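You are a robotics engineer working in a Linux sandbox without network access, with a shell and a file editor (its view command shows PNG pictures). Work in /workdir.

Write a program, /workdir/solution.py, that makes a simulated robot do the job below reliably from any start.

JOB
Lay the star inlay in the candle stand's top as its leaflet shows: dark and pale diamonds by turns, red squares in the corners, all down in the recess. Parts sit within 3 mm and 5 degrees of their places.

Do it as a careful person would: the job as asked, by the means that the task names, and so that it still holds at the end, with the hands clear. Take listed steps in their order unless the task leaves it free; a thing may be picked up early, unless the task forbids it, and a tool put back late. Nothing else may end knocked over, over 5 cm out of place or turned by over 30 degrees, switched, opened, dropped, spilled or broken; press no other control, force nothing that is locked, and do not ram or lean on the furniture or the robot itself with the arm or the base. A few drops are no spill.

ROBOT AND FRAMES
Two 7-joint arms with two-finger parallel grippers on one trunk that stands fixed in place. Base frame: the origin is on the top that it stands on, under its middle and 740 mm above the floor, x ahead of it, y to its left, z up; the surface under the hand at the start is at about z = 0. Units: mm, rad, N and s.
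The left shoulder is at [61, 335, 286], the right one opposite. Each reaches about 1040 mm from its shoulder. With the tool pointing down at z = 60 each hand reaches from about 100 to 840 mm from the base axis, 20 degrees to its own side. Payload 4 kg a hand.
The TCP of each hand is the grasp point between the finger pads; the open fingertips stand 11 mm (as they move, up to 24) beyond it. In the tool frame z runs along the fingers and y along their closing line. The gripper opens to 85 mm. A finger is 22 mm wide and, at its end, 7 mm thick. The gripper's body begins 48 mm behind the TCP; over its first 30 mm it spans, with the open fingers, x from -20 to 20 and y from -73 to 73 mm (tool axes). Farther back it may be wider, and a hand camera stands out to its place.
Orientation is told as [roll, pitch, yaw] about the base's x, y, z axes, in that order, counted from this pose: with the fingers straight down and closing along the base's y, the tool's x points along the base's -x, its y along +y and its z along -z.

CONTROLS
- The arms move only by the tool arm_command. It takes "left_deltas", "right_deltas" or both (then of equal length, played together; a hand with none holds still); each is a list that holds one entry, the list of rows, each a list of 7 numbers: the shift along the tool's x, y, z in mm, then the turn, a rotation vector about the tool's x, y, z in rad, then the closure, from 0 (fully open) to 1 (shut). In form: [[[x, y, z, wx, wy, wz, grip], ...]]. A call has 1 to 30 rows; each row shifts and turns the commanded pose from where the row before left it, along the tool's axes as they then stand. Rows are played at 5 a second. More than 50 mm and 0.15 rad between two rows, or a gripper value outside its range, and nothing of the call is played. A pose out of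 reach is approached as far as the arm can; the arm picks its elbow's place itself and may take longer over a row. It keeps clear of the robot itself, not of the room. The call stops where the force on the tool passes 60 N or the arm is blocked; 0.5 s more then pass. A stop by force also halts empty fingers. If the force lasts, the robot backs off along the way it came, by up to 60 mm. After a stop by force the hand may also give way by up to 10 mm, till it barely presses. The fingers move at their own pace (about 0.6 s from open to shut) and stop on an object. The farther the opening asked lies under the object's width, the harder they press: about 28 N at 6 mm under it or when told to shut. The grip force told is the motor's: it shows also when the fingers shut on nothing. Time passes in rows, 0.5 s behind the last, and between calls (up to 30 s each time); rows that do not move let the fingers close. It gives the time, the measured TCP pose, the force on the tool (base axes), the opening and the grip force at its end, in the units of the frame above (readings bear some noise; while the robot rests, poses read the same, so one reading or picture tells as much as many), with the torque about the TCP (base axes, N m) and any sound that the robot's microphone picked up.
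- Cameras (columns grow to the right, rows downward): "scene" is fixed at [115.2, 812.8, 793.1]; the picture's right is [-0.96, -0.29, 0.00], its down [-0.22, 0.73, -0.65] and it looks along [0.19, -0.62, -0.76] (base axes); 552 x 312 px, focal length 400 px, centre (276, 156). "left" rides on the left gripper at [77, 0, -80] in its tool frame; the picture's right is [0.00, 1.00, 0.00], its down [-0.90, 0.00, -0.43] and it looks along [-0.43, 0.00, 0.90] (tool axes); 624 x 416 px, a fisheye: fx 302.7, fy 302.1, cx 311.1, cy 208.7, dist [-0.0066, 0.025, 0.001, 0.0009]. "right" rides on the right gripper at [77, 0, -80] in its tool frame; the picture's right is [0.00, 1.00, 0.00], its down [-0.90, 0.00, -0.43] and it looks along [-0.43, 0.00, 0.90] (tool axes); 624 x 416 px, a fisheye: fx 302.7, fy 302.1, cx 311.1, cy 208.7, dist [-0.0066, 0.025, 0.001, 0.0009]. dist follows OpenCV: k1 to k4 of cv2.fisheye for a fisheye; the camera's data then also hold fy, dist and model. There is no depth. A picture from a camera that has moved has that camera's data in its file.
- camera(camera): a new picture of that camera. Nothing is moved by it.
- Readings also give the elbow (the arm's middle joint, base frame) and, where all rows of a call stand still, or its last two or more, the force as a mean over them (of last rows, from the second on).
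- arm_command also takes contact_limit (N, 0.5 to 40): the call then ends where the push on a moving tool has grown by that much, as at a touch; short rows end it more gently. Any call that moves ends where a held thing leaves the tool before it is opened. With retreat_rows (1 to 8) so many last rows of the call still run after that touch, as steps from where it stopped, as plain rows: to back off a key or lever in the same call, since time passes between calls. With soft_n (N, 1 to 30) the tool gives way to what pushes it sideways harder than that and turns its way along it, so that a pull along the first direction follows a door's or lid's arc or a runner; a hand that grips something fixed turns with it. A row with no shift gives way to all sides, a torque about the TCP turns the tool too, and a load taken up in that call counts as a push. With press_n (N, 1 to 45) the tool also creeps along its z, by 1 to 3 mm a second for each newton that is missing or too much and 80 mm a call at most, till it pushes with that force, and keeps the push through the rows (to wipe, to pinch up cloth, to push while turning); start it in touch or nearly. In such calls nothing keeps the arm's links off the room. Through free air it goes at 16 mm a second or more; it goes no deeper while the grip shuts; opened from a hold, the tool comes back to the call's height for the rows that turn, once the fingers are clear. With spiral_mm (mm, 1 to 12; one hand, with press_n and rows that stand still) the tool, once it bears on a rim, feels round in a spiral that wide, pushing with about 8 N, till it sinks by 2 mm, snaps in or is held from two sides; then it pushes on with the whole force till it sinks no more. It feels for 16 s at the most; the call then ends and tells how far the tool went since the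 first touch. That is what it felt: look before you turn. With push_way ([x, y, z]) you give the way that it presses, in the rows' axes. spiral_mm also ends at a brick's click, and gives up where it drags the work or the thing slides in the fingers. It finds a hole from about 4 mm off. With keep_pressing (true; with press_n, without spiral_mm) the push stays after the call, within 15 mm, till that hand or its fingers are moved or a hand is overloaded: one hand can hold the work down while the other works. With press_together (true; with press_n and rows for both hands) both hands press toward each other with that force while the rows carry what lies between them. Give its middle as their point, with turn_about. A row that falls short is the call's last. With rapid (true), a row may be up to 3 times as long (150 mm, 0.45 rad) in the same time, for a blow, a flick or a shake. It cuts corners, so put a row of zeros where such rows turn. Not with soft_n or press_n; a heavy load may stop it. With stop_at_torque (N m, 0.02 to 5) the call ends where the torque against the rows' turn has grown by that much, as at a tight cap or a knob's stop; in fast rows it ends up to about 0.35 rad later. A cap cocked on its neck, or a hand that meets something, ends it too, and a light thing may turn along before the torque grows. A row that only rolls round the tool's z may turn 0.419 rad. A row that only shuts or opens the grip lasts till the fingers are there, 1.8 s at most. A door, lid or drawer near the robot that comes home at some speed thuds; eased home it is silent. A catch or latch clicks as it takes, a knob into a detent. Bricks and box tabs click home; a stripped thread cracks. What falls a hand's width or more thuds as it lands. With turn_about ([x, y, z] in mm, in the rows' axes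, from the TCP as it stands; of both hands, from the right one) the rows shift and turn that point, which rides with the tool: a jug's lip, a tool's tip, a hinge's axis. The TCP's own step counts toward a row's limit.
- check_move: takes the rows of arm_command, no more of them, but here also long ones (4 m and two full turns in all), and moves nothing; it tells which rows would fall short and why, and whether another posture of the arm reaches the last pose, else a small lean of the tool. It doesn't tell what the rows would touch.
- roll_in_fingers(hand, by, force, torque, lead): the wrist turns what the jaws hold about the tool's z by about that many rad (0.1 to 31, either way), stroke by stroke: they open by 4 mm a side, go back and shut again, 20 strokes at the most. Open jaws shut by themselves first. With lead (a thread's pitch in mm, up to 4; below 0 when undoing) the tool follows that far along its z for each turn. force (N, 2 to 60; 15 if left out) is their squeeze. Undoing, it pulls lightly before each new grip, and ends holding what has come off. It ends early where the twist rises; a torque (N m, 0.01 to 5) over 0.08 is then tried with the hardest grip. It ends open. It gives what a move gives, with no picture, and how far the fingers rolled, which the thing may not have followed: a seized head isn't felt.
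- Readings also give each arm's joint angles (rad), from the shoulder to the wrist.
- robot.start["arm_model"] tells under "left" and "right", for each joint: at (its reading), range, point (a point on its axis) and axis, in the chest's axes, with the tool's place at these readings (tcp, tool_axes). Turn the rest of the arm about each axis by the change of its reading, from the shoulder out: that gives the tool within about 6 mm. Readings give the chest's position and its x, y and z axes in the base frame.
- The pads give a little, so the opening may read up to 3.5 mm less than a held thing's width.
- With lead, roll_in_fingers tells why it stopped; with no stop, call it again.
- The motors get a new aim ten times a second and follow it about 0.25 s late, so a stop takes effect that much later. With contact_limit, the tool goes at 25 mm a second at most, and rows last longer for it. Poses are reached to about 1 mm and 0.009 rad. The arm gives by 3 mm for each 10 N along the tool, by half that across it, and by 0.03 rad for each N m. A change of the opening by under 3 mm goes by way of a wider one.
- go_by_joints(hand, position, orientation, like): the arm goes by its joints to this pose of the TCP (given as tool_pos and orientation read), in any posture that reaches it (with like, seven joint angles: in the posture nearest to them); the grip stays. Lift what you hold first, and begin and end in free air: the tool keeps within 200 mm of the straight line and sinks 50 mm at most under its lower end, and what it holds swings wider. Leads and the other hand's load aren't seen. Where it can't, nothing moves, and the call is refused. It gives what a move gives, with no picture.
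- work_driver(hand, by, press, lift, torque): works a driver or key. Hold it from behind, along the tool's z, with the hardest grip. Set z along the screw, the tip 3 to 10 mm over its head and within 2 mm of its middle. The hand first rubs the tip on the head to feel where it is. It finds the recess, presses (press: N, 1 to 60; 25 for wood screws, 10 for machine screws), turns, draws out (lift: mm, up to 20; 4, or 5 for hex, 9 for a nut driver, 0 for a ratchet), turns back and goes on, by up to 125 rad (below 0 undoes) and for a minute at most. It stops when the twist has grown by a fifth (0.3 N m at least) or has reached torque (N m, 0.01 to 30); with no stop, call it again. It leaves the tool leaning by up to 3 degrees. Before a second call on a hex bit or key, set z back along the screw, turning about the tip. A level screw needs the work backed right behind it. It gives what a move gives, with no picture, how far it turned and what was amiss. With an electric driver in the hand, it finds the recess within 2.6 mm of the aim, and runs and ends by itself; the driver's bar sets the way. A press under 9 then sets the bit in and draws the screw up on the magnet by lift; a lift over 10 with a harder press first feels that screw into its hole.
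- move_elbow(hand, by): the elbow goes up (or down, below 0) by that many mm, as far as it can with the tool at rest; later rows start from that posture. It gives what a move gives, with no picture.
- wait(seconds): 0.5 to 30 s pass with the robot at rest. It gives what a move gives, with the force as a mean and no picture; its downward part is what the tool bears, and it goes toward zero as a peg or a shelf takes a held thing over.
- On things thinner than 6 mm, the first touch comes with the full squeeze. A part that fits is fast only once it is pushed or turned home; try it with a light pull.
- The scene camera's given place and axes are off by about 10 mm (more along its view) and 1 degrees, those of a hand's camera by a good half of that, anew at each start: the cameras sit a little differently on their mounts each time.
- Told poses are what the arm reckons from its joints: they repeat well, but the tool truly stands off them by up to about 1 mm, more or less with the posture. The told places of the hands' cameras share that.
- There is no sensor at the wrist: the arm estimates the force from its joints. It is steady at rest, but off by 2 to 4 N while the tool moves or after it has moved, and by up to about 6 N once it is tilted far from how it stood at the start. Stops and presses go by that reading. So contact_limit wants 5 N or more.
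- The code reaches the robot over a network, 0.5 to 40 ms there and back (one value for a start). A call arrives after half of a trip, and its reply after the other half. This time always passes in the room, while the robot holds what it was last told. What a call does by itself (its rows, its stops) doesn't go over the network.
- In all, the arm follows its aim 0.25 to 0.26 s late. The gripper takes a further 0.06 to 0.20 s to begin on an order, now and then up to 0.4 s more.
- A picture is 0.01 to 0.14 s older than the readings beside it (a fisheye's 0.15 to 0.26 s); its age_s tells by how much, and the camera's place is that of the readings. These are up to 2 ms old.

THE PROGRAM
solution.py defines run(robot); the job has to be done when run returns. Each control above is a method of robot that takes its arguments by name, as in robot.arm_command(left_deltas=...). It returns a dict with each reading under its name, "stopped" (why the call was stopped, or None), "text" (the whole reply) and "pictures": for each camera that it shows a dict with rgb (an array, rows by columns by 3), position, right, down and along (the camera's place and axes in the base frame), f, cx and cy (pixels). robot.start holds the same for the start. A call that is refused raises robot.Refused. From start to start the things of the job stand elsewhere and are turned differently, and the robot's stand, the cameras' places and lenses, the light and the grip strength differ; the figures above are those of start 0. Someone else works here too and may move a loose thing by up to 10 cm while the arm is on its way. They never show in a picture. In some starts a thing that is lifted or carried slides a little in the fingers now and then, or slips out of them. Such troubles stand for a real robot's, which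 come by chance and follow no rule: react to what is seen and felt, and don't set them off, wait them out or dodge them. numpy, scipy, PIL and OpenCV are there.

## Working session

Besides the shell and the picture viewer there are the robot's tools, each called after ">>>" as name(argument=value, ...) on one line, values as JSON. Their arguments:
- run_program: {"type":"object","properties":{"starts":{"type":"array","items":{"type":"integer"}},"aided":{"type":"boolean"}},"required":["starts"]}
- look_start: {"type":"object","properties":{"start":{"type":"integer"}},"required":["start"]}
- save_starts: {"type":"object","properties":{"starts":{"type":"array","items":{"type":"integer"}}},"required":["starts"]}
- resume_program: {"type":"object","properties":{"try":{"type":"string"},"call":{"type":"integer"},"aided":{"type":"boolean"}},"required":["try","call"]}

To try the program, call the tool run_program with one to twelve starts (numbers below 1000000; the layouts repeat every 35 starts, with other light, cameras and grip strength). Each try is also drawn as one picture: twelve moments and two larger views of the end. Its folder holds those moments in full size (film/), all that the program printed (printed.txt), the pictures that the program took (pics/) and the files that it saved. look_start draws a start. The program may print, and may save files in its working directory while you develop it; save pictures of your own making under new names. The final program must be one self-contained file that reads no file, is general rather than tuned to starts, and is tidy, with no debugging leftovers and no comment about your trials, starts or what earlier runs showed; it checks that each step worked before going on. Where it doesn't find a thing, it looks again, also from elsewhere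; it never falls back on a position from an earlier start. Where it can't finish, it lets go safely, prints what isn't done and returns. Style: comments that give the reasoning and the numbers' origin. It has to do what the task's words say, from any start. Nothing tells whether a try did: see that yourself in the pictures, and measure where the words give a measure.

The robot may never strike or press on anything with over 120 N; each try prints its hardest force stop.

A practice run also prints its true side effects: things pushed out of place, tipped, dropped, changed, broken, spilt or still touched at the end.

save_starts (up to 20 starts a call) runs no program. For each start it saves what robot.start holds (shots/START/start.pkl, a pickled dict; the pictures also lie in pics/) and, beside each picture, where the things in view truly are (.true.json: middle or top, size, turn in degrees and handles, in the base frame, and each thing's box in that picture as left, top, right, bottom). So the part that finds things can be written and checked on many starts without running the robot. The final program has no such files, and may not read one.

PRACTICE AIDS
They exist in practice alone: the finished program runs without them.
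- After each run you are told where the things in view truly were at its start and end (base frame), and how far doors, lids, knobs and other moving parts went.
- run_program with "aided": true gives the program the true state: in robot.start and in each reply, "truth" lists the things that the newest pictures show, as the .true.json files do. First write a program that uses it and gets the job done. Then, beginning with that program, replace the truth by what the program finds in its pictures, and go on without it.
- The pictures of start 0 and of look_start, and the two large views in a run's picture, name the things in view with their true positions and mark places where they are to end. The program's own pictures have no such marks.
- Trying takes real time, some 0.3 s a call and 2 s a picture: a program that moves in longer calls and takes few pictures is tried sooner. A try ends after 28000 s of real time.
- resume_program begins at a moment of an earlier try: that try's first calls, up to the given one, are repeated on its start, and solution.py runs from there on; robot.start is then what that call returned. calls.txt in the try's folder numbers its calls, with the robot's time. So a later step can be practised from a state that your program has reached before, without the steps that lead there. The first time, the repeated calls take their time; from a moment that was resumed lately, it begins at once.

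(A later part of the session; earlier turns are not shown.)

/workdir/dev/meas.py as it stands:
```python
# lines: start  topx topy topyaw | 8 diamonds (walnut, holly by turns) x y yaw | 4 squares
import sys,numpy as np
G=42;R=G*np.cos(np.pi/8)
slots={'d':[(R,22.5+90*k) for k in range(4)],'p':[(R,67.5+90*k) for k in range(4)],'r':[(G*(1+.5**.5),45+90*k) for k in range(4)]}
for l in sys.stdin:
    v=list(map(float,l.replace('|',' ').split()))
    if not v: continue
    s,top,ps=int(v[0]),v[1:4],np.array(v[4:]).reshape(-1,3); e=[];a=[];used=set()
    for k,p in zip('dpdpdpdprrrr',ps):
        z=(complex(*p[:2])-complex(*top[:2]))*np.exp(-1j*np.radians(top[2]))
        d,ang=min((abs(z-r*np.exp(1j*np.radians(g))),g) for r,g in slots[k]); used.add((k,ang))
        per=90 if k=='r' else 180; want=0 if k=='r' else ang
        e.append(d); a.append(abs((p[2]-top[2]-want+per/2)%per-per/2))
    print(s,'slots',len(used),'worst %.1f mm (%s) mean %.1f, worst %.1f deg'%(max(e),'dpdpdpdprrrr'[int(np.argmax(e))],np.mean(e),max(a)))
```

>>> run_program(starts=[21000,21037,21075,21111,21150,21188])

```text
start 21000: the program ran to its end; ended at 690 s after 456 calls; force stops 0; side effects: none; picture: runs/033_start21000/film.png
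truly, at the start (base frame, mm): candle stand top middle [340.0, 195.0, 14.0], turned -90.0 degrees; walnut diamond middle [86.0, 440.0, 7.0], turned -177.0 degrees; holly diamond middle [195.0, 386.0, 7.0], turned 145.0 degrees; walnut diamond middle [325.0, 421.0, 7.0], turned 149.0 degrees; holly diamond middle [309.0, 510.0, 7.0], turned -159.0 degrees; walnut diamond middle [173.0, 85.0, 7.0], turned -83.0 degrees; holly diamond middle [245.0, -61.0, 7.0], turned 23.0 degrees; walnut diamond middle [367.0, -88.0, 7.0], turned -90.0 degrees; holly diamond middle [324.0, 27.0, 7.0], turned 2.0 degrees; padauk square middle [547.0, 468.0, 7.0], turned -170.0 degrees; padauk square middle [439.0, 394.0, 7.0], turned 50.0 degrees; padauk square middle [468.0, 27.0, 7.0], turned -76.0 degrees; padauk square middle [430.0, -56.0, 7.0], turned -62.0 degrees; inlay leaflet middle [616.0, 141.0, 133.0], turned -91.0 degrees; fluid nozzle middle [273.0, -135.0, 11.0], turned -90.0 degrees; retaining ring middle [347.0, -165.0, 12.0], turned -90.0 degrees
truly, at the end (base frame, mm): candle stand top middle [340.0, 195.0, 14.0], turned -90.0 degrees; walnut diamond middle [303.0, 179.0, 26.0], turned 23.0 degrees; holly diamond middle [304.0, 210.0, 26.0], turned 157.0 degrees; walnut diamond middle [377.0, 210.0, 26.0], turned 23.0 degrees; holly diamond middle [376.0, 179.0, 26.0], turned -23.0 degrees; walnut diamond middle [324.0, 232.0, 26.0], turned -67.0 degrees; holly diamond middle [325.0, 159.0, 26.0], turned 68.0 degrees; walnut diamond middle [355.0, 158.0, 26.0], turned -67.0 degrees; holly diamond middle [355.0, 230.0, 26.0], turned 67.0 degrees; padauk square middle [289.0, 144.0, 26.0], turned -180.0 degrees; padauk square middle [391.0, 144.0, 26.0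], turned 0.0 degrees; padauk square middle [289.0, 246.0, 26.0], turned 90.0 degrees; padauk square middle [391.0, 246.0, 26.0], turned 0.0 degrees; inlay leaflet middle [616.0, 141.0, 133.0], turned -91.0 degrees; fluid nozzle middle [273.0, -135.0, 11.0], turned -90.0 degrees; air baffle middle [205.0, -135.0, 5.0], turned -90.0 degrees
truly, parts that move: right pull-out support slides from 0 (shut) to 260 (open) mm: 0 at the start, 0 to 0 on the way, 0 at the end
Looking again: the pale diamond sits badly in the fingers.
Looking again: a pale diamond is no longer where it was.
The star is laid.

start 21037: the program ran to its end; ended at 629 s after 408 calls; force stops 0; side effects: none; picture: runs/033_start21037/film.png
truly, at the start (base frame, mm): candle stand top middle [340.0, 195.0, 14.0], turned -90.0 degrees; walnut diamond middle [233.0, 450.0, 7.0], turned 6.0 degrees; holly diamond middle [164.0, 379.0, 7.0], turned 34.0 degrees; walnut diamond middle [348.0, 413.0, 7.0], turned 96.0 degrees; holly diamond middle [411.0, 496.0, 7.0], turned -104.0 degrees; walnut diamond middle [118.0, 31.0, 7.0], turned -1.0 degrees; holly diamond middle [205.0, -38.0, 7.0], turned -175.0 degrees; walnut diamond middle [305.0, -74.0, 7.0], turned 20.0 degrees; holly diamond middle [304.0, 20.0, 7.0], turned 170.0 degrees; padauk square middle [521.0, 470.0, 7.0], turned -153.0 degrees; padauk square middle [434.0, 399.0, 7.0], turned -78.0 degrees; padauk square middle [453.0, 27.0, 7.0], turned 155.0 degrees; padauk square middle [490.0, -118.0, 7.0], turned -7.0 degrees; retaining ring middle [347.0, -165.0, 12.0], turned -90.0 degrees; fluid nozzle middle [273.0, -135.0, 11.0], turned -90.0 degrees; inlay leaflet middle [616.0, 170.0, 133.0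], turned -91.0 degrees
truly, at the end (base frame, mm): candle stand top middle [340.0, 195.0, 14.0], turned -90.0 degrees; walnut diamond middle [324.0, 232.0, 26.0], turned -67.0 degrees; holly diamond middle [304.0, 209.0, 26.0], turned -22.0 degrees; walnut diamond middle [355.0, 158.0, 26.0], turned 113.0 degrees; holly diamond middle [354.0, 230.0, 26.0], turned -112.0 degrees; walnut diamond middle [303.0, 179.0, 26.0], turned 23.0 degrees; holly diamond middle [325.0, 159.0, 26.0], turned -112.0 degrees; walnut diamond middle [377.0, 210.0, 26.0], turned 22.0 degrees; holly diamond middle [376.0, 180.0, 26.0], turned 157.0 degrees; padauk square middle [289.0, 246.0, 26.0], turned 0.0 degrees; padauk square middle [391.0, 144.0, 26.0], turned -90.0 degrees; padauk square middle [391.0, 246.0, 26.0], turned 180.0 degrees; padauk square middle [289.0, 144.0, 26.0], turned 0.0 degrees; inlay leaflet middle [616.0, 170.0, 133.0], turned -91.0 degrees; fluid nozzle middle [273.0, -135.0, 11.0], turned -90.0 degrees; air baffle middle [205.0, -135.0, 5.0], turned -90.0 degrees
truly, parts that move: right pull-out support slides from 0 (shut) to 260 (open) mm: 0 at the start, 0 to 0 on the way, 0 at the end
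Looking again: the fingers missed a red square.
The star is laid.

start 21075: the program ran to its end; ended at 503 s after 350 calls; force stops 0; side effects: none; picture: runs/033_start21075/film.png
truly, at the start (base frame, mm): candle stand top middle [333.0, 493.0, 14.0], turned -91.0 degrees; walnut diamond middle [165.0, 715.0, 7.0], turned -179.0 degrees; holly diamond middle [148.0, 638.0, 7.0], turned 59.0 degrees; walnut diamond middle [303.0, 690.0, 7.0], turned 174.0 degrees; holly diamond middle [378.0, 773.0, 7.0], turned 133.0 degrees; walnut diamond middle [161.0, 436.0, 7.0], turned 51.0 degrees; holly diamond middle [286.0, 234.0, 7.0], turned 125.0 degrees; walnut diamond middle [387.0, 264.0, 7.0], turned 88.0 degrees; holly diamond middle [306.0, 316.0, 7.0], turned 1.0 degrees; padauk square middle [496.0, 752.0, 7.0], turned 154.0 degrees; padauk square middle [409.0, 691.0, 7.0], turned -69.0 degrees; padauk square middle [452.0, 318.0, 7.0], turned -89.0 degrees; padauk square middle [447.0, 212.0, 7.0], turned -10.0 degrees; air cap middle [283.0, 92.0, 18.0], turned -90.0 degrees; retaining ring middle [347.0, 135.0, 12.0], turned -90.0 degrees; head gasket middle [205.0, 92.0, 18.0], turned -90.0 degrees
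truly, at the end (base frame, mm): candle stand top middle [333.0, 493.0, 14.0], turned -91.0 degrees; walnut diamond middle [318.0, 530.0, 26.0], turned 112.0 degrees; holly diamond middle [348.0, 528.0, 26.0], turned 66.0 degrees; walnut diamond middle [370.0, 508.0, 26.0], turned -158.0 degrees; holly diamond middle [369.0, 477.0, 26.0], turned 156.0 degrees; walnut diamond middle [296.0, 478.0, 26.0], turned 21.0 degrees; holly diamond middle [298.0, 508.0, 26.0], turned 155.0 degrees; walnut diamond middle [348.0, 456.0, 26.0], turned 111.0 degrees; holly diamond middle [319.0, 458.0, 26.0], turned 67.0 degrees; padauk square middle [283.0, 545.0, 26.0], turned 179.0 degrees; padauk square middle [385.0, 543.0, 26.0], turned -91.0 degrees; padauk square middle [383.0, 441.0, 26.0], turned -91.0 degrees; padauk square middle [282.0, 442.0, 26.0], turned -1.0 degrees; inlay leaflet middle [619.0, 489.0, 133.0], turned -88.0 degrees; fluid nozzle middle [273.0, 165.0, 11.0], turned -90.0 degrees; air baffle middle [205.0, 165.0, 5.0], turned -90.0 degrees
truly, parts that move: right pull-out support slides from 0 (shut) to 260 (open) mm: 0 at the start, 0 to 0 on the way, 0 at the end
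Looking again: a pale diamond may not sit in its place.
The star is laid.

start 21111: the program ran to its end; ended at 609 s after 414 calls; force stops 0; side effects: none; picture: runs/033_start21111/film.png
truly, at the start (base frame, mm): candle stand top middle [374.0, 186.0, 14.0], turned -87.0 degrees; walnut diamond middle [150.0, 425.0, 7.0], turned -98.0 degrees; holly diamond middle [244.0, 373.0, 7.0], turned -7.0 degrees; walnut diamond middle [343.0, 394.0, 7.0], turned -4.0 degrees; holly diamond middle [394.0, 487.0, 7.0], turned -7.0 degrees; walnut diamond middle [70.0, 123.0, 7.0], turned -95.0 degrees; holly diamond middle [258.0, -47.0, 7.0], turned 136.0 degrees; walnut diamond middle [462.0, -112.0, 7.0], turned 144.0 degrees; holly diamond middle [369.0, 16.0, 7.0], turned -11.0 degrees; padauk square middle [585.0, 467.0, 7.0], turned 100.0 degrees; padauk square middle [468.0, 421.0, 7.0], turned -102.0 degrees; padauk square middle [453.0, 26.0, 7.0], turned -99.0 degrees; padauk square middle [456.0, -37.0, 7.0], turned -96.0 degrees; retaining ring middle [347.0, -165.0, 12.0], turned -90.0 degrees; fluid nozzle middle [273.0, -135.0, 11.0], turned -90.0 degrees; inlay leaflet middle [617.0, 179.0, 133.0], turned -88.0 degrees
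truly, at the end (base frame, mm): candle stand top middle [374.0, 186.0, 14.0], turned -87.0 degrees; walnut diamond middle [392.0, 150.0, 26.0], turned -64.0 degrees; holly diamond middle [339.0, 199.0, 26.0], turned -19.0 degrees; walnut diamond middle [357.0, 222.0, 26.0], turned -64.0 degrees; holly diamond middle [362.0, 150.0, 26.0], turned -110.0 degrees; walnut diamond middle [338.0, 169.0, 26.0], turned 26.0 degrees; holly diamond middle [388.0, 221.0, 26.0], turned -109.0 degrees; walnut diamond middle [411.0, 203.0, 26.0], turned -154.0 degrees; holly diamond middle [412.0, 173.0, 26.0], turned -20.0 degrees; padauk square middle [326.0, 132.0, 26.0], turned -87.0 degrees; padauk square middle [423.0, 240.0, 26.0], turned -87.0 degrees; padauk square middle [321.0, 234.0, 26.0], turned 3.0 degrees; padauk square middle [428.0, 137.0, 26.0], turned -87.0 degrees; inlay leaflet middle [617.0, 179.0, 133.0], turned -88.0 degrees; fluid nozzle middle [273.0, -135.0, 11.0], turned -90.0 degrees; retaining ring middle [347.0, -165.0, 12.0], turned -90.0 degrees
truly, parts that move: right pull-out support slides from 0 (shut) to 260 (open) mm: 0 at the start, 0 to 0 on the way, 0 at the end
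Looking again: the fingers missed a red square.
The star is laid.

start 21150: the program ran to its end; ended at 611 s after 406 calls; force stops 0; side effects: none; picture: runs/033_start21150/film.png
truly, at the start (base frame, mm): candle stand top middle [243.0, 209.0, 14.0], turned -4.0 degrees; walnut diamond middle [148.0, 495.0, 7.0], turned -168.0 degrees; holly diamond middle [171.0, 371.0, 7.0], turned 10.0 degrees; walnut diamond middle [303.0, 376.0, 7.0], turned -22.0 degrees; holly diamond middle [380.0, 463.0, 7.0], turned -57.0 degrees; walnut diamond middle [208.0, -38.0, 7.0], turned -2.0 degrees; holly diamond middle [229.0, -87.0, 7.0], turned 0.0 degrees; walnut diamond middle [366.0, -73.0, 7.0], turned 18.0 degrees; holly diamond middle [332.0, 27.0, 7.0], turned 76.0 degrees; padauk square middle [469.0, 451.0, 7.0], turned 159.0 degrees; padauk square middle [442.0, 380.0, 7.0], turned -99.0 degrees; padauk square middle [401.0, 26.0, 7.0], turned 42.0 degrees; padauk square middle [514.0, -132.0, 7.0], turned 2.0 degrees; inlay leaflet middle [609.0, 169.0, 133.0], turned -89.0 degrees; retaining ring middle [347.0, -165.0, 12.0], turned -90.0 degrees; fluid nozzle middle [273.0, -135.0, 11.0], turned -90.0 degrees
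truly, at the end (base frame, mm): candle stand top middle [243.0, 209.0, 14.0], turned -4.0 degrees; walnut diamond middle [205.0, 196.0, 26.0], turned 18.0 degrees; holly diamond middle [208.0, 225.0, 26.0], turned -28.0 degrees; walnut diamond middle [255.0, 171.0, 26.0], turned -72.0 degrees; holly diamond middle [225.0, 174.0, 26.0], turned -117.0 degrees; walnut diamond middle [280.0, 221.0, 26.0], turned 19.0 degrees; holly diamond middle [277.0, 192.0, 26.0], turned -27.0 degrees; walnut diamond middle [230.0, 247.0, 26.0], turned -71.0 degrees; holly diamond middle [260.0, 244.0, 26.0], turned 62.0 degrees; padauk square middle [289.0, 154.0, 26.0], turned 86.0 degrees; padauk square middle [188.0, 161.0, 26.0], turned 176.0 degrees; padauk square middle [297.0, 256.0, 26.0], turned -4.0 degrees; padauk square middle [195.0, 263.0, 26.0], turned 176.0 degrees; inlay leaflet middle [609.0, 169.0, 133.0], turned -89.0 degrees; fluid nozzle middle [273.0, -135.0, 11.0], turned -90.0 degrees; air baffle middle [205.0, -135.0, 5.0], turned -90.0 degrees
truly, parts that move: right pull-out support slides from 0 (shut) to 260 (open) mm: 0 at the start, 0 to 0 on the way, 0 at the end
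The star is laid.

start 21188: the program ran to its end; ended at 805 s after 556 calls; force stops 0; side effects: none; picture: runs/033_start21188/film.png
truly, at the start (base frame, mm): candle stand top middle [340.0, 495.0, 14.0], turned -90.0 degrees; walnut diamond middle [90.0, 710.0, 7.0], turned -90.0 degrees; holly diamond middle [302.0, 754.0, 7.0], turned -110.0 degrees; walnut diamond middle [347.0, 675.0, 7.0], turned -5.0 degrees; holly diamond middle [416.0, 762.0, 7.0], turned 57.0 degrees; walnut diamond middle [168.0, 293.0, 7.0], turned 73.0 degrees; holly diamond middle [263.0, 236.0, 7.0], turned 105.0 degrees; walnut diamond middle [353.0, 255.0, 7.0], turned -143.0 degrees; holly diamond middle [378.0, 340.0, 7.0], turned -166.0 degrees; padauk square middle [520.0, 787.0, 7.0], turned -62.0 degrees; padauk square middle [451.0, 655.0, 7.0], turned 64.0 degrees; padauk square middle [470.0, 303.0, 7.0], turned -148.0 degrees; padauk square middle [433.0, 130.0, 7.0], turned 68.0 degrees; inlay leaflet middle [619.0, 495.0, 133.0], turned -90.0 degrees; air cap middle [283.0, 92.0, 18.0], turned -90.0 degrees; retaining ring middle [347.0, 135.0, 12.0], turned -90.0 degrees
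truly, at the end (base frame, mm): candle stand top middle [340.0, 495.0, 14.0], turned -90.0 degrees; walnut diamond middle [377.0, 510.0, 26.0], turned -157.0 degrees; holly diamond middle [375.0, 479.0, 26.0], turned 158.0 degrees; walnut diamond middle [355.0, 458.0, 26.0], turned -67.0 degrees; holly diamond middle [326.0, 459.0, 26.0], turned 68.0 degrees; walnut diamond middle [304.0, 480.0, 26.0], turned -158.0 degrees; holly diamond middle [305.0, 509.0, 26.0], turned 157.0 degrees; walnut diamond middle [325.0, 532.0, 26.0], turned -67.0 degrees; holly diamond middle [355.0, 530.0, 26.0], turned -113.0 degrees; padauk square middle [289.0, 444.0, 26.0], turned 180.0 degrees; padauk square middle [392.0, 546.0, 26.0], turned 90.0 degrees; padauk square middle [392.0, 443.0, 26.0], turned -90.0 degrees; padauk square middle [289.0, 546.0, 26.0], turned 180.0 degrees; inlay leaflet middle [619.0, 495.0, 133.0], turned -90.0 degrees; fluid nozzle middle [273.0, 165.0, 11.0], turned -90.0 degrees; air baffle middle [205.0, 165.0, 5.0], turned -90.0 degrees
truly, parts that move: right pull-out support slides from 0 (shut) to 260 (open) mm: 0 at the start, 0 to 0 on the way, 0 at the end
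Looking again: a red square has slid in the fingers.
Looking again: the fingers missed a red square.
Looking again: the left arm was stopped: stopped (left hand): the held thing left the tool; the commanded pose is now the measured one.
Looking again: a pale diamond has slid in the fingers.
Looking again: a pale diamond slipped out of the fingers.
Looking again: a pale diamond has slid in the fingers.
The star is laid.
```

```bash
cd /workdir && md5sum solution.py dev/final_033.py && python3 dev/meas.py <<'EOF'
21000 340 195 -90|303 179 23 304 210 157 377 210 23 376 179 -23 324 232 -67 325 159 68 355 158 -67 355 230 67|289 144 -180 391 144 0 289 246 90 391 246 0
21037 340 195 -90|324 232 -67 304 209 -22 355 158 113 354 230 -112 303 179 23 325 159 -112 377 210 22 376 180 157|289 246 0 391 144 -90 391 246 180 289 144 0
21075 333 493 -91|318 530 112 348 528 66 370 508 -158 369 477 156 296 478 21 298 508 155 348 456 111 319 458 67|283 545 179 385 543 -91 383 441 -91 282 442 -1
21111 374 186 -87|392 150 -64 339 199 -19 357 222 -64 362 150 -110 338 169 26 388 221 -109 411 203 -154 412 173 -20|326 132 -87 423 240 -87 321 234 3 428 137 -87
21150 243 209 -4|205 196 18 208 225 -28 255 171 -72 225 174 -117 280 221 19 277 192 -27 230 247 -71 260 244 62|289 154 86 188 161 176 297 256 -4 195 263 176
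21188 340 495 -90|377 510 -157 375 479 158 355 458 -67 326 459 68 304 480 -158 305 509 157 325 532 -67 355 530 -113|289 444 180 392 546 90 392 443 -90 289 546 180
EOF
```

```text
da27c58cb3c657a507d2d4962889b950  solution.py
da27c58cb3c657a507d2d4962889b950  dev/final_033.py
21000 slots 12 worst 1.6 mm (d) mean 0.8, worst 0.5 deg
21037 slots 12 worst 1.6 mm (d) mean 0.8, worst 0.5 deg
21075 slots 12 worst 1.6 mm (p) mean 0.9, worst 1.5 deg
21111 slots 12 worst 2.0 mm (d) mean 1.3, worst 0.5 deg
21150 slots 12 worst 1.4 mm (d) mean 1.0, worst 1.5 deg
21188 slots 12 worst 1.8 mm (r) mean 1.0, worst 0.5 deg
```

>>> run_program(starts=[24514,24550,24588,24624,24663,24699])

```text
start 24514: the program ran to its end; ended at 651 s after 438 calls; force stops 0; side effects: none; picture: runs/034_start24514/film.png
truly, at the start (base frame, mm): candle stand top middle [290.0, 145.0, 14.0], turned -90.0 degrees; walnut diamond middle [170.0, 417.0, 7.0], turned -131.0 degrees; holly diamond middle [168.0, 324.0, 7.0], turned 96.0 degrees; walnut diamond middle [278.0, 331.0, 7.0], turned -12.0 degrees; holly diamond middle [291.0, 458.0, 7.0], turned -71.0 degrees; walnut diamond middle [180.0, -4.0, 7.0], turned -2.0 degrees; holly diamond middle [179.0, -64.0, 7.0], turned -13.0 degrees; walnut diamond middle [362.0, -125.0, 7.0], turned 131.0 degrees; holly diamond middle [277.0, -50.0, 7.0], turned 5.0 degrees; padauk square middle [387.0, 424.0, 7.0], turned 43.0 degrees; padauk square middle [408.0, 335.0, 7.0], turned -112.0 degrees; padauk square middle [391.0, -38.0, 7.0], turned 94.0 degrees; padauk square middle [447.0, -157.0, 7.0], turned 104.0 degrees; inlay leaflet middle [569.0, 145.0, 133.0], turned -90.0 degrees; retaining ring middle [297.0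, -215.0, 12.0], turned -90.0 degrees; fluid nozzle middle [223.0, -185.0, 11.0], turned -90.0 degrees
truly, at the end (base frame, mm): candle stand top middle [290.0, 145.0, 14.0], turned -90.0 degrees; walnut diamond middle [253.0, 129.0, 26.0], turned -159.0 degrees; holly diamond middle [255.0, 159.0, 26.0], turned -23.0 degrees; walnut diamond middle [275.0, 182.0, 26.0], turned -67.0 degrees; holly diamond middle [305.0, 180.0, 26.0], turned -111.0 degrees; walnut diamond middle [327.0, 160.0, 26.0], turned 23.0 degrees; holly diamond middle [326.0, 130.0, 26.0], turned -22.0 degrees; walnut diamond middle [306.0, 108.0, 26.0], turned 113.0 degrees; holly diamond middle [276.0, 109.0, 26.0], turned 67.0 degrees; padauk square middle [239.0, 94.0, 26.0], turned 0.0 degrees; padauk square middle [239.0, 195.0, 26.0], turned -90.0 degrees; padauk square middle [341.0, 94.0, 26.0], turned 90.0 degrees; padauk square middle [341.0, 196.0, 26.0], turned -180.0 degrees; inlay leaflet middle [569.0, 145.0, 133.0], turned -90.0 degrees; fluid nozzle middle [223.0, -185.0, 11.0], turned -90.0 degrees; air baffle middle [155.0, -185.0, 5.0], turned -90.0 degrees
truly, parts that move: right pull-out support slides from 0 (shut) to 260 (open) mm: 0 at the start, 0 to 0 on the way, 0 at the end
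Looking again: a dark diamond is no longer where it was.
The star is laid.

start 24550: the program ran to its end; ended at 523 s after 365 calls; force stops 0; side effects: none; picture: runs/034_start24550/film.png
truly, at the start (base frame, mm): candle stand top middle [340.0, 495.0, 14.0], turned -90.0 degrees; walnut diamond middle [100.0, 662.0, 7.0], turned -115.0 degrees; holly diamond middle [243.0, 689.0, 7.0], turned -150.0 degrees; walnut diamond middle [354.0, 673.0, 7.0], turned 19.0 degrees; holly diamond middle [344.0, 777.0, 7.0], turned 78.0 degrees; walnut diamond middle [94.0, 407.0, 7.0], turned 180.0 degrees; holly diamond middle [188.0, 242.0, 7.0], turned -15.0 degrees; walnut diamond middle [416.0, 235.0, 7.0], turned -5.0 degrees; holly diamond middle [309.0, 308.0, 7.0], turned 8.0 degrees; padauk square middle [521.0, 786.0, 7.0], turned -113.0 degrees; padauk square middle [467.0, 718.0, 7.0], turned -93.0 degrees; padauk square middle [457.0, 306.0, 7.0], turned -17.0 degrees; padauk square middle [428.0, 127.0, 7.0], turned 135.0 degrees; retaining ring middle [347.0, 135.0, 12.0], turned -90.0 degrees; air cap middle [283.0, 92.0, 18.0], turned -90.0 degrees; fluid nozzle middle [273.0, 165.0, 11.0], turned -90.0 degrees
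truly, at the end (base frame, mm): candle stand top middle [340.0, 494.0, 14.0], turned -90.0 degrees; walnut diamond middle [303.0, 479.0, 26.0], turned -158.0 degrees; holly diamond middle [375.0, 479.0, 26.0], turned 157.0 degrees; walnut diamond middle [377.0, 509.0, 26.0], turned 23.0 degrees; holly diamond middle [354.0, 530.0, 26.0], turned 68.0 degrees; walnut diamond middle [355.0, 458.0, 26.0], turned -68.0 degrees; holly diamond middle [305.0, 509.0, 26.0], turned 157.0 degrees; walnut diamond middle [325.0, 531.0, 26.0], turned 113.0 degrees; holly diamond middle [325.0, 459.0, 26.0], turned 67.0 degrees; padauk square middle [289.0, 545.0, 26.0], turned -90.0 degrees; padauk square middle [391.0, 546.0, 26.0], turned -90.0 degrees; padauk square middle [391.0, 443.0, 26.0], turned 0.0 degrees; padauk square middle [289.0, 443.0, 26.0], turned -180.0 degrees; inlay leaflet middle [619.0, 508.0, 133.0], turned -90.0 degrees; fluid nozzle middle [273.0, 165.0, 11.0], turned -90.0 degrees; air baffle middle [205.0, 165.0, 5.0], turned -90.0 degrees
truly, parts that move: right pull-out support slides from 0 (shut) to 260 (open) mm: 0 at the start, 0 to 0 on the way, 0 at the end
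The star is laid.

start 24588: the program ran to its end; ended at 661 s after 451 calls; force stops 0; side effects: none; picture: runs/034_start24588/film.png
truly, at the start (base frame, mm): candle stand top middle [340.0, 195.0, 14.0], turned -90.0 degrees; walnut diamond middle [154.0, 405.0, 7.0], turned 80.0 degrees; holly diamond middle [238.0, 384.0, 7.0], turned 50.0 degrees; walnut diamond middle [327.0, 365.0, 7.0], turned 0.0 degrees; holly diamond middle [331.0, 456.0, 7.0], turned 46.0 degrees; walnut diamond middle [237.0, -18.0, 7.0], turned 14.0 degrees; holly diamond middle [115.0, -6.0, 7.0], turned 28.0 degrees; walnut diamond middle [445.0, -170.0, 7.0], turned 40.0 degrees; holly diamond middle [397.0, -36.0, 7.0], turned -93.0 degrees; padauk square middle [514.0, 476.0, 7.0], turned -69.0 degrees; padauk square middle [448.0, 395.0, 7.0], turned 51.0 degrees; padauk square middle [482.0, 14.0, 7.0], turned -25.0 degrees; padauk square middle [460.0, -62.0, 7.0], turned 47.0 degrees; right pull-out support middle [399.0, 612.0, -54.0], slid to 0.0 (shut 0.0, open 260.0); inlay leaflet middle [626.0, 206.0, 133.0], turned -90.0 degrees; retaining ring middle [347.0, -165.0, 12.0], turned -90.0 degrees
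truly, at the end (base frame, mm): candle stand top middle [340.0, 194.0, 14.0], turned -90.0 degrees; walnut diamond middle [303.0, 179.0, 26.0], turned 23.0 degrees; holly diamond middle [356.0, 230.0, 26.0], turned 67.0 degrees; walnut diamond middle [325.0, 231.0, 26.0], turned -67.0 degrees; holly diamond middle [377.0, 179.0, 26.0], turned -23.0 degrees; walnut diamond middle [376.0, 209.0, 26.0], turned 23.0 degrees; holly diamond middle [305.0, 210.0, 26.0], turned -23.0 degrees; walnut diamond middle [356.0, 158.0, 26.0], turned 112.0 degrees; holly diamond middle [326.0, 158.0, 26.0], turned -112.0 degrees; padauk square middle [289.0, 246.0, 26.0], turned 90.0 degrees; padauk square middle [391.0, 143.0, 26.0], turned 0.0 degrees; padauk square middle [289.0, 143.0, 26.0], turned 0.0 degrees; padauk square middle [391.0, 246.0, 26.0], turned 90.0 degrees; inlay leaflet middle [626.0, 206.0, 133.0], turned -90.0 degrees; fluid nozzle middle [273.0, -135.0, 11.0], turned -90.0 degrees; air baffle middle [205.0, -135.0, 5.0], turned -90.0 degrees
truly, parts that move: right pull-out support slides from 0 (shut) to 260 (open) mm: 0 at the start, 0 to 0 on the way, 0 at the end
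Looking again: the left arm was stopped: stopped (left hand): the held thing left the tool; the commanded pose is now the measured one.
Looking again: a pale diamond has slid in the fingers.
The star is laid.

start 24624: the program ran to its end; ended at 1070 s after 667 calls; force stops 0; side effects: none; picture: runs/034_start24624/film.png
truly, at the start (base frame, mm): candle stand top middle [340.0, 195.0, 14.0], turned -90.0 degrees; walnut diamond middle [156.0, 457.0, 7.0], turned 117.0 degrees; holly diamond middle [195.0, 379.0, 7.0], turned -7.0 degrees; walnut diamond middle [380.0, 379.0, 7.0], turned -5.0 degrees; holly diamond middle [284.0, 468.0, 7.0], turned 3.0 degrees; walnut diamond middle [258.0, 11.0, 7.0], turned -4.0 degrees; holly diamond middle [148.0, 43.0, 7.0], turned 91.0 degrees; walnut diamond middle [331.0, -32.0, 7.0], turned 86.0 degrees; holly diamond middle [419.0, 24.0, 7.0], turned 5.0 degrees; padauk square middle [425.0, 475.0, 7.0], turned -108.0 degrees; padauk square middle [460.0, 413.0, 7.0], turned -179.0 degrees; padauk square middle [438.0, -46.0, 7.0], turned -79.0 degrees; padauk square middle [427.0, -171.0, 7.0], turned 137.0 degrees; retaining ring middle [347.0, -165.0, 12.0], turned -90.0 degrees; fluid nozzle middle [273.0, -135.0, 11.0], turned -90.0 degrees; inlay leaflet middle [619.0, 202.0, 133.0], turned -92.0 degrees
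truly, at the end (base frame, mm): candle stand top middle [340.0, 195.0, 14.0], turned -90.0 degrees; walnut diamond middle [304.0, 179.0, 26.0], turned -160.0 degrees; holly diamond middle [305.0, 209.0, 26.0], turned -23.0 degrees; walnut diamond middle [326.0, 231.0, 26.0], turned -68.0 degrees; holly diamond middle [325.0, 159.0, 26.0], turned -115.0 degrees; walnut diamond middle [377.0, 210.0, 26.0], turned 23.0 degrees; holly diamond middle [356.0, 231.0, 26.0], turned 68.0 degrees; walnut diamond middle [355.0, 159.0, 26.0], turned 112.0 degrees; holly diamond middle [376.0, 180.0, 26.0], turned -22.0 degrees; padauk square middle [290.0, 246.0, 26.0], turned 1.0 degrees; padauk square middle [391.0, 246.0, 26.0], turned 180.0 degrees; padauk square middle [391.0, 144.0, 26.0], turned -90.0 degrees; padauk square middle [289.0, 144.0, 26.0], turned 180.0 degrees; inlay leaflet middle [619.0, 202.0, 133.0], turned -92.0 degrees; fluid nozzle middle [273.0, -135.0, 11.0], turned -90.0 degrees; retaining ring middle [347.0, -165.0, 12.0], turned -90.0 degrees
truly, parts that move: right pull-out support slides from 0 (shut) to 260 (open) mm: 0 at the start, 0 to 0 on the way, 0 at the end
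Looking again: a dark diamond is no longer where it was.
Looking again: a dark diamond has slid in the fingers.
Looking again: the pale diamond sits badly in the fingers.
Looking again: the left arm was stopped: stopped (left hand): the held thing left the tool; the commanded pose is now the measured one.
Looking again: a pale diamond slipped out of the fingers.
Looking again: the hand can't get at a pale diamond.
Looking again: the fingers missed a pale diamond.
Looking again: the left arm was stopped: stopped (left hand): the held thing left the tool; the commanded pose is now the measured one.
The star is laid.

start 24663: the program ran to its end; ended at 736 s after 497 calls; force stops 0; side effects: none; picture: runs/034_start24663/film.png
truly, at the start (base frame, mm): candle stand top middle [340.0, 195.0, 14.0], turned -90.0 degrees; walnut diamond middle [161.0, 437.0, 7.0], turned 16.0 degrees; holly diamond middle [268.0, 396.0, 7.0], turned 1.0 degrees; walnut diamond middle [401.0, 357.0, 7.0], turned 6.0 degrees; holly diamond middle [353.0, 486.0, 7.0], turned -173.0 degrees; walnut diamond middle [253.0, -7.0, 7.0], turned 3.0 degrees; holly diamond middle [241.0, -71.0, 7.0], turned -164.0 degrees; walnut diamond middle [350.0, -100.0, 7.0], turned -178.0 degrees; holly diamond middle [366.0, -2.0, 7.0], turned -3.0 degrees; padauk square middle [614.0, 496.0, 7.0], turned 137.0 degrees; padauk square middle [430.0, 416.0, 7.0], turned -95.0 degrees; padauk square middle [450.0, -34.0, 7.0], turned 149.0 degrees; padauk square middle [540.0, -122.0, 7.0], turned 151.0 degrees; retaining ring middle [347.0, -165.0, 12.0], turned -90.0 degrees; fluid nozzle middle [273.0, -135.0, 11.0], turned -90.0 degrees; inlay leaflet middle [610.0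, 209.0, 133.0], turned -94.0 degrees
truly, at the end (base frame, mm): candle stand top middle [340.0, 194.0, 14.0], turned -90.0 degrees; walnut diamond middle [324.0, 231.0, 26.0], turned 113.0 degrees; holly diamond middle [354.0, 229.0, 26.0], turned 68.0 degrees; walnut diamond middle [356.0, 158.0, 26.0], turned -67.0 degrees; holly diamond middle [305.0, 210.0, 26.0], turned 157.0 degrees; walnut diamond middle [376.0, 210.0, 26.0], turned 23.0 degrees; holly diamond middle [326.0, 158.0, 26.0], turned -113.0 degrees; walnut diamond middle [304.0, 179.0, 26.0], turned -159.0 degrees; holly diamond middle [376.0, 179.0, 26.0], turned -22.0 degrees; padauk square middle [289.0, 246.0, 26.0], turned 90.0 degrees; padauk square middle [391.0, 143.0, 26.0], turned -180.0 degrees; padauk square middle [391.0, 245.0, 26.0], turned -180.0 degrees; padauk square middle [289.0, 143.0, 26.0], turned 90.0 degrees; inlay leaflet middle [610.0, 209.0, 133.0], turned -94.0 degrees; fluid nozzle middle [273.0, -135.0, 11.0], turned -90.0 degrees; air baffle middle [205.0, -135.0, 5.0], turned -90.0 degrees
truly, parts that move: right pull-out support slides from 0 (shut) to 260 (open) mm: 0 at the start, 0 to 0 on the way, 0 at the end
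Looking again: a dark diamond has slid in the fingers.
Looking again: the left arm was stopped: stopped (left hand): the held thing left the tool; the commanded pose is now the measured one.
Looking again: a pale diamond has slid in the fingers.
The star is laid.

start 24699: the program ran to its end; ended at 826 s after 550 calls; force stops 0; side effects: none; picture: runs/034_start24699/film.png
truly, at the start (base frame, mm): candle stand top middle [340.0, 195.0, 14.0], turned -90.0 degrees; walnut diamond middle [244.0, 409.0, 7.0], turned 6.0 degrees; holly diamond middle [154.0, 271.0, 7.0], turned -93.0 degrees; walnut diamond middle [367.0, 390.0, 7.0], turned 177.0 degrees; holly diamond middle [361.0, 475.0, 7.0], turned -104.0 degrees; walnut diamond middle [136.0, 95.0, 7.0], turned 168.0 degrees; holly diamond middle [274.0, -71.0, 7.0], turned 106.0 degrees; walnut diamond middle [213.0, -6.0, 7.0], turned -93.0 degrees; holly diamond middle [376.0, 4.0, 7.0], turned -12.0 degrees; padauk square middle [514.0, 475.0, 7.0], turned 84.0 degrees; padauk square middle [449.0, 379.0, 7.0], turned -100.0 degrees; padauk square middle [463.0, -16.0, 7.0], turned -162.0 degrees; padauk square middle [471.0, -159.0, 7.0], turned 34.0 degrees; retaining ring middle [347.0, -165.0, 12.0], turned -90.0 degrees; inlay leaflet middle [619.0, 195.0, 133.0], turned -90.0 degrees; fluid nozzle middle [273.0, -135.0, 11.0], turned -90.0 degrees
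truly, at the end (base frame, mm): candle stand top middle [340.0, 195.0, 14.0], turned -90.0 degrees; walnut diamond middle [325.0, 232.0, 26.0], turned -67.0 degrees; holly diamond middle [304.0, 210.0, 26.0], turned 158.0 degrees; walnut diamond middle [377.0, 210.0, 26.0], turned -157.0 degrees; holly diamond middle [355.0, 230.0, 26.0], turned -113.0 degrees; walnut diamond middle [303.0, 179.0, 26.0], turned -157.0 degrees; holly diamond middle [326.0, 159.0, 26.0], turned 67.0 degrees; walnut diamond middle [355.0, 158.0, 26.0], turned -67.0 degrees; holly diamond middle [377.0, 180.0, 26.0], turned -22.0 degrees; padauk square middle [289.0, 246.0, 26.0], turned 90.0 degrees; padauk square middle [391.0, 246.0, 26.0], turned -90.0 degrees; padauk square middle [391.0, 144.0, 26.0], turned 180.0 degrees; padauk square middle [289.0, 144.0, 26.0], turned 90.0 degrees; inlay leaflet middle [619.0, 195.0, 133.0], turned -90.0 degrees; fluid nozzle middle [273.0, -135.0, 11.0], turned -90.0 degrees; air baffle middle [205.0, -135.0, 5.0], turned -90.0 degrees
truly, parts that move: right pull-out support slides from 0 (shut) to 260 (open) mm: 0 at the start, 0 to 0 on the way, 0 at the end
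Looking again: a red square has slid in the fingers.
Looking again: a red square is no longer where it was.
Looking again: a dark diamond has slid in the fingers.
Looking again: a pale diamond has slid in the fingers.
Looking again: a pale diamond has slid in the fingers.
The star is laid.
```

```bash
cd /workdir && md5sum solution.py dev/final_033.py && wc -l solution.py && python3 -m py_compile solution.py && echo compiled && grep -nE "open\(|pickle|imread|imwrite|truth|np\.load|np\.save" solution.py | head; ls | head -50
```

```text
da27c58cb3c657a507d2d4962889b950  solution.py
da27c58cb3c657a507d2d4962889b950  dev/final_033.py
2348 solution.py
compiled
__pycache__
dev
pics
runs
shots
solution.py
start0
view
```

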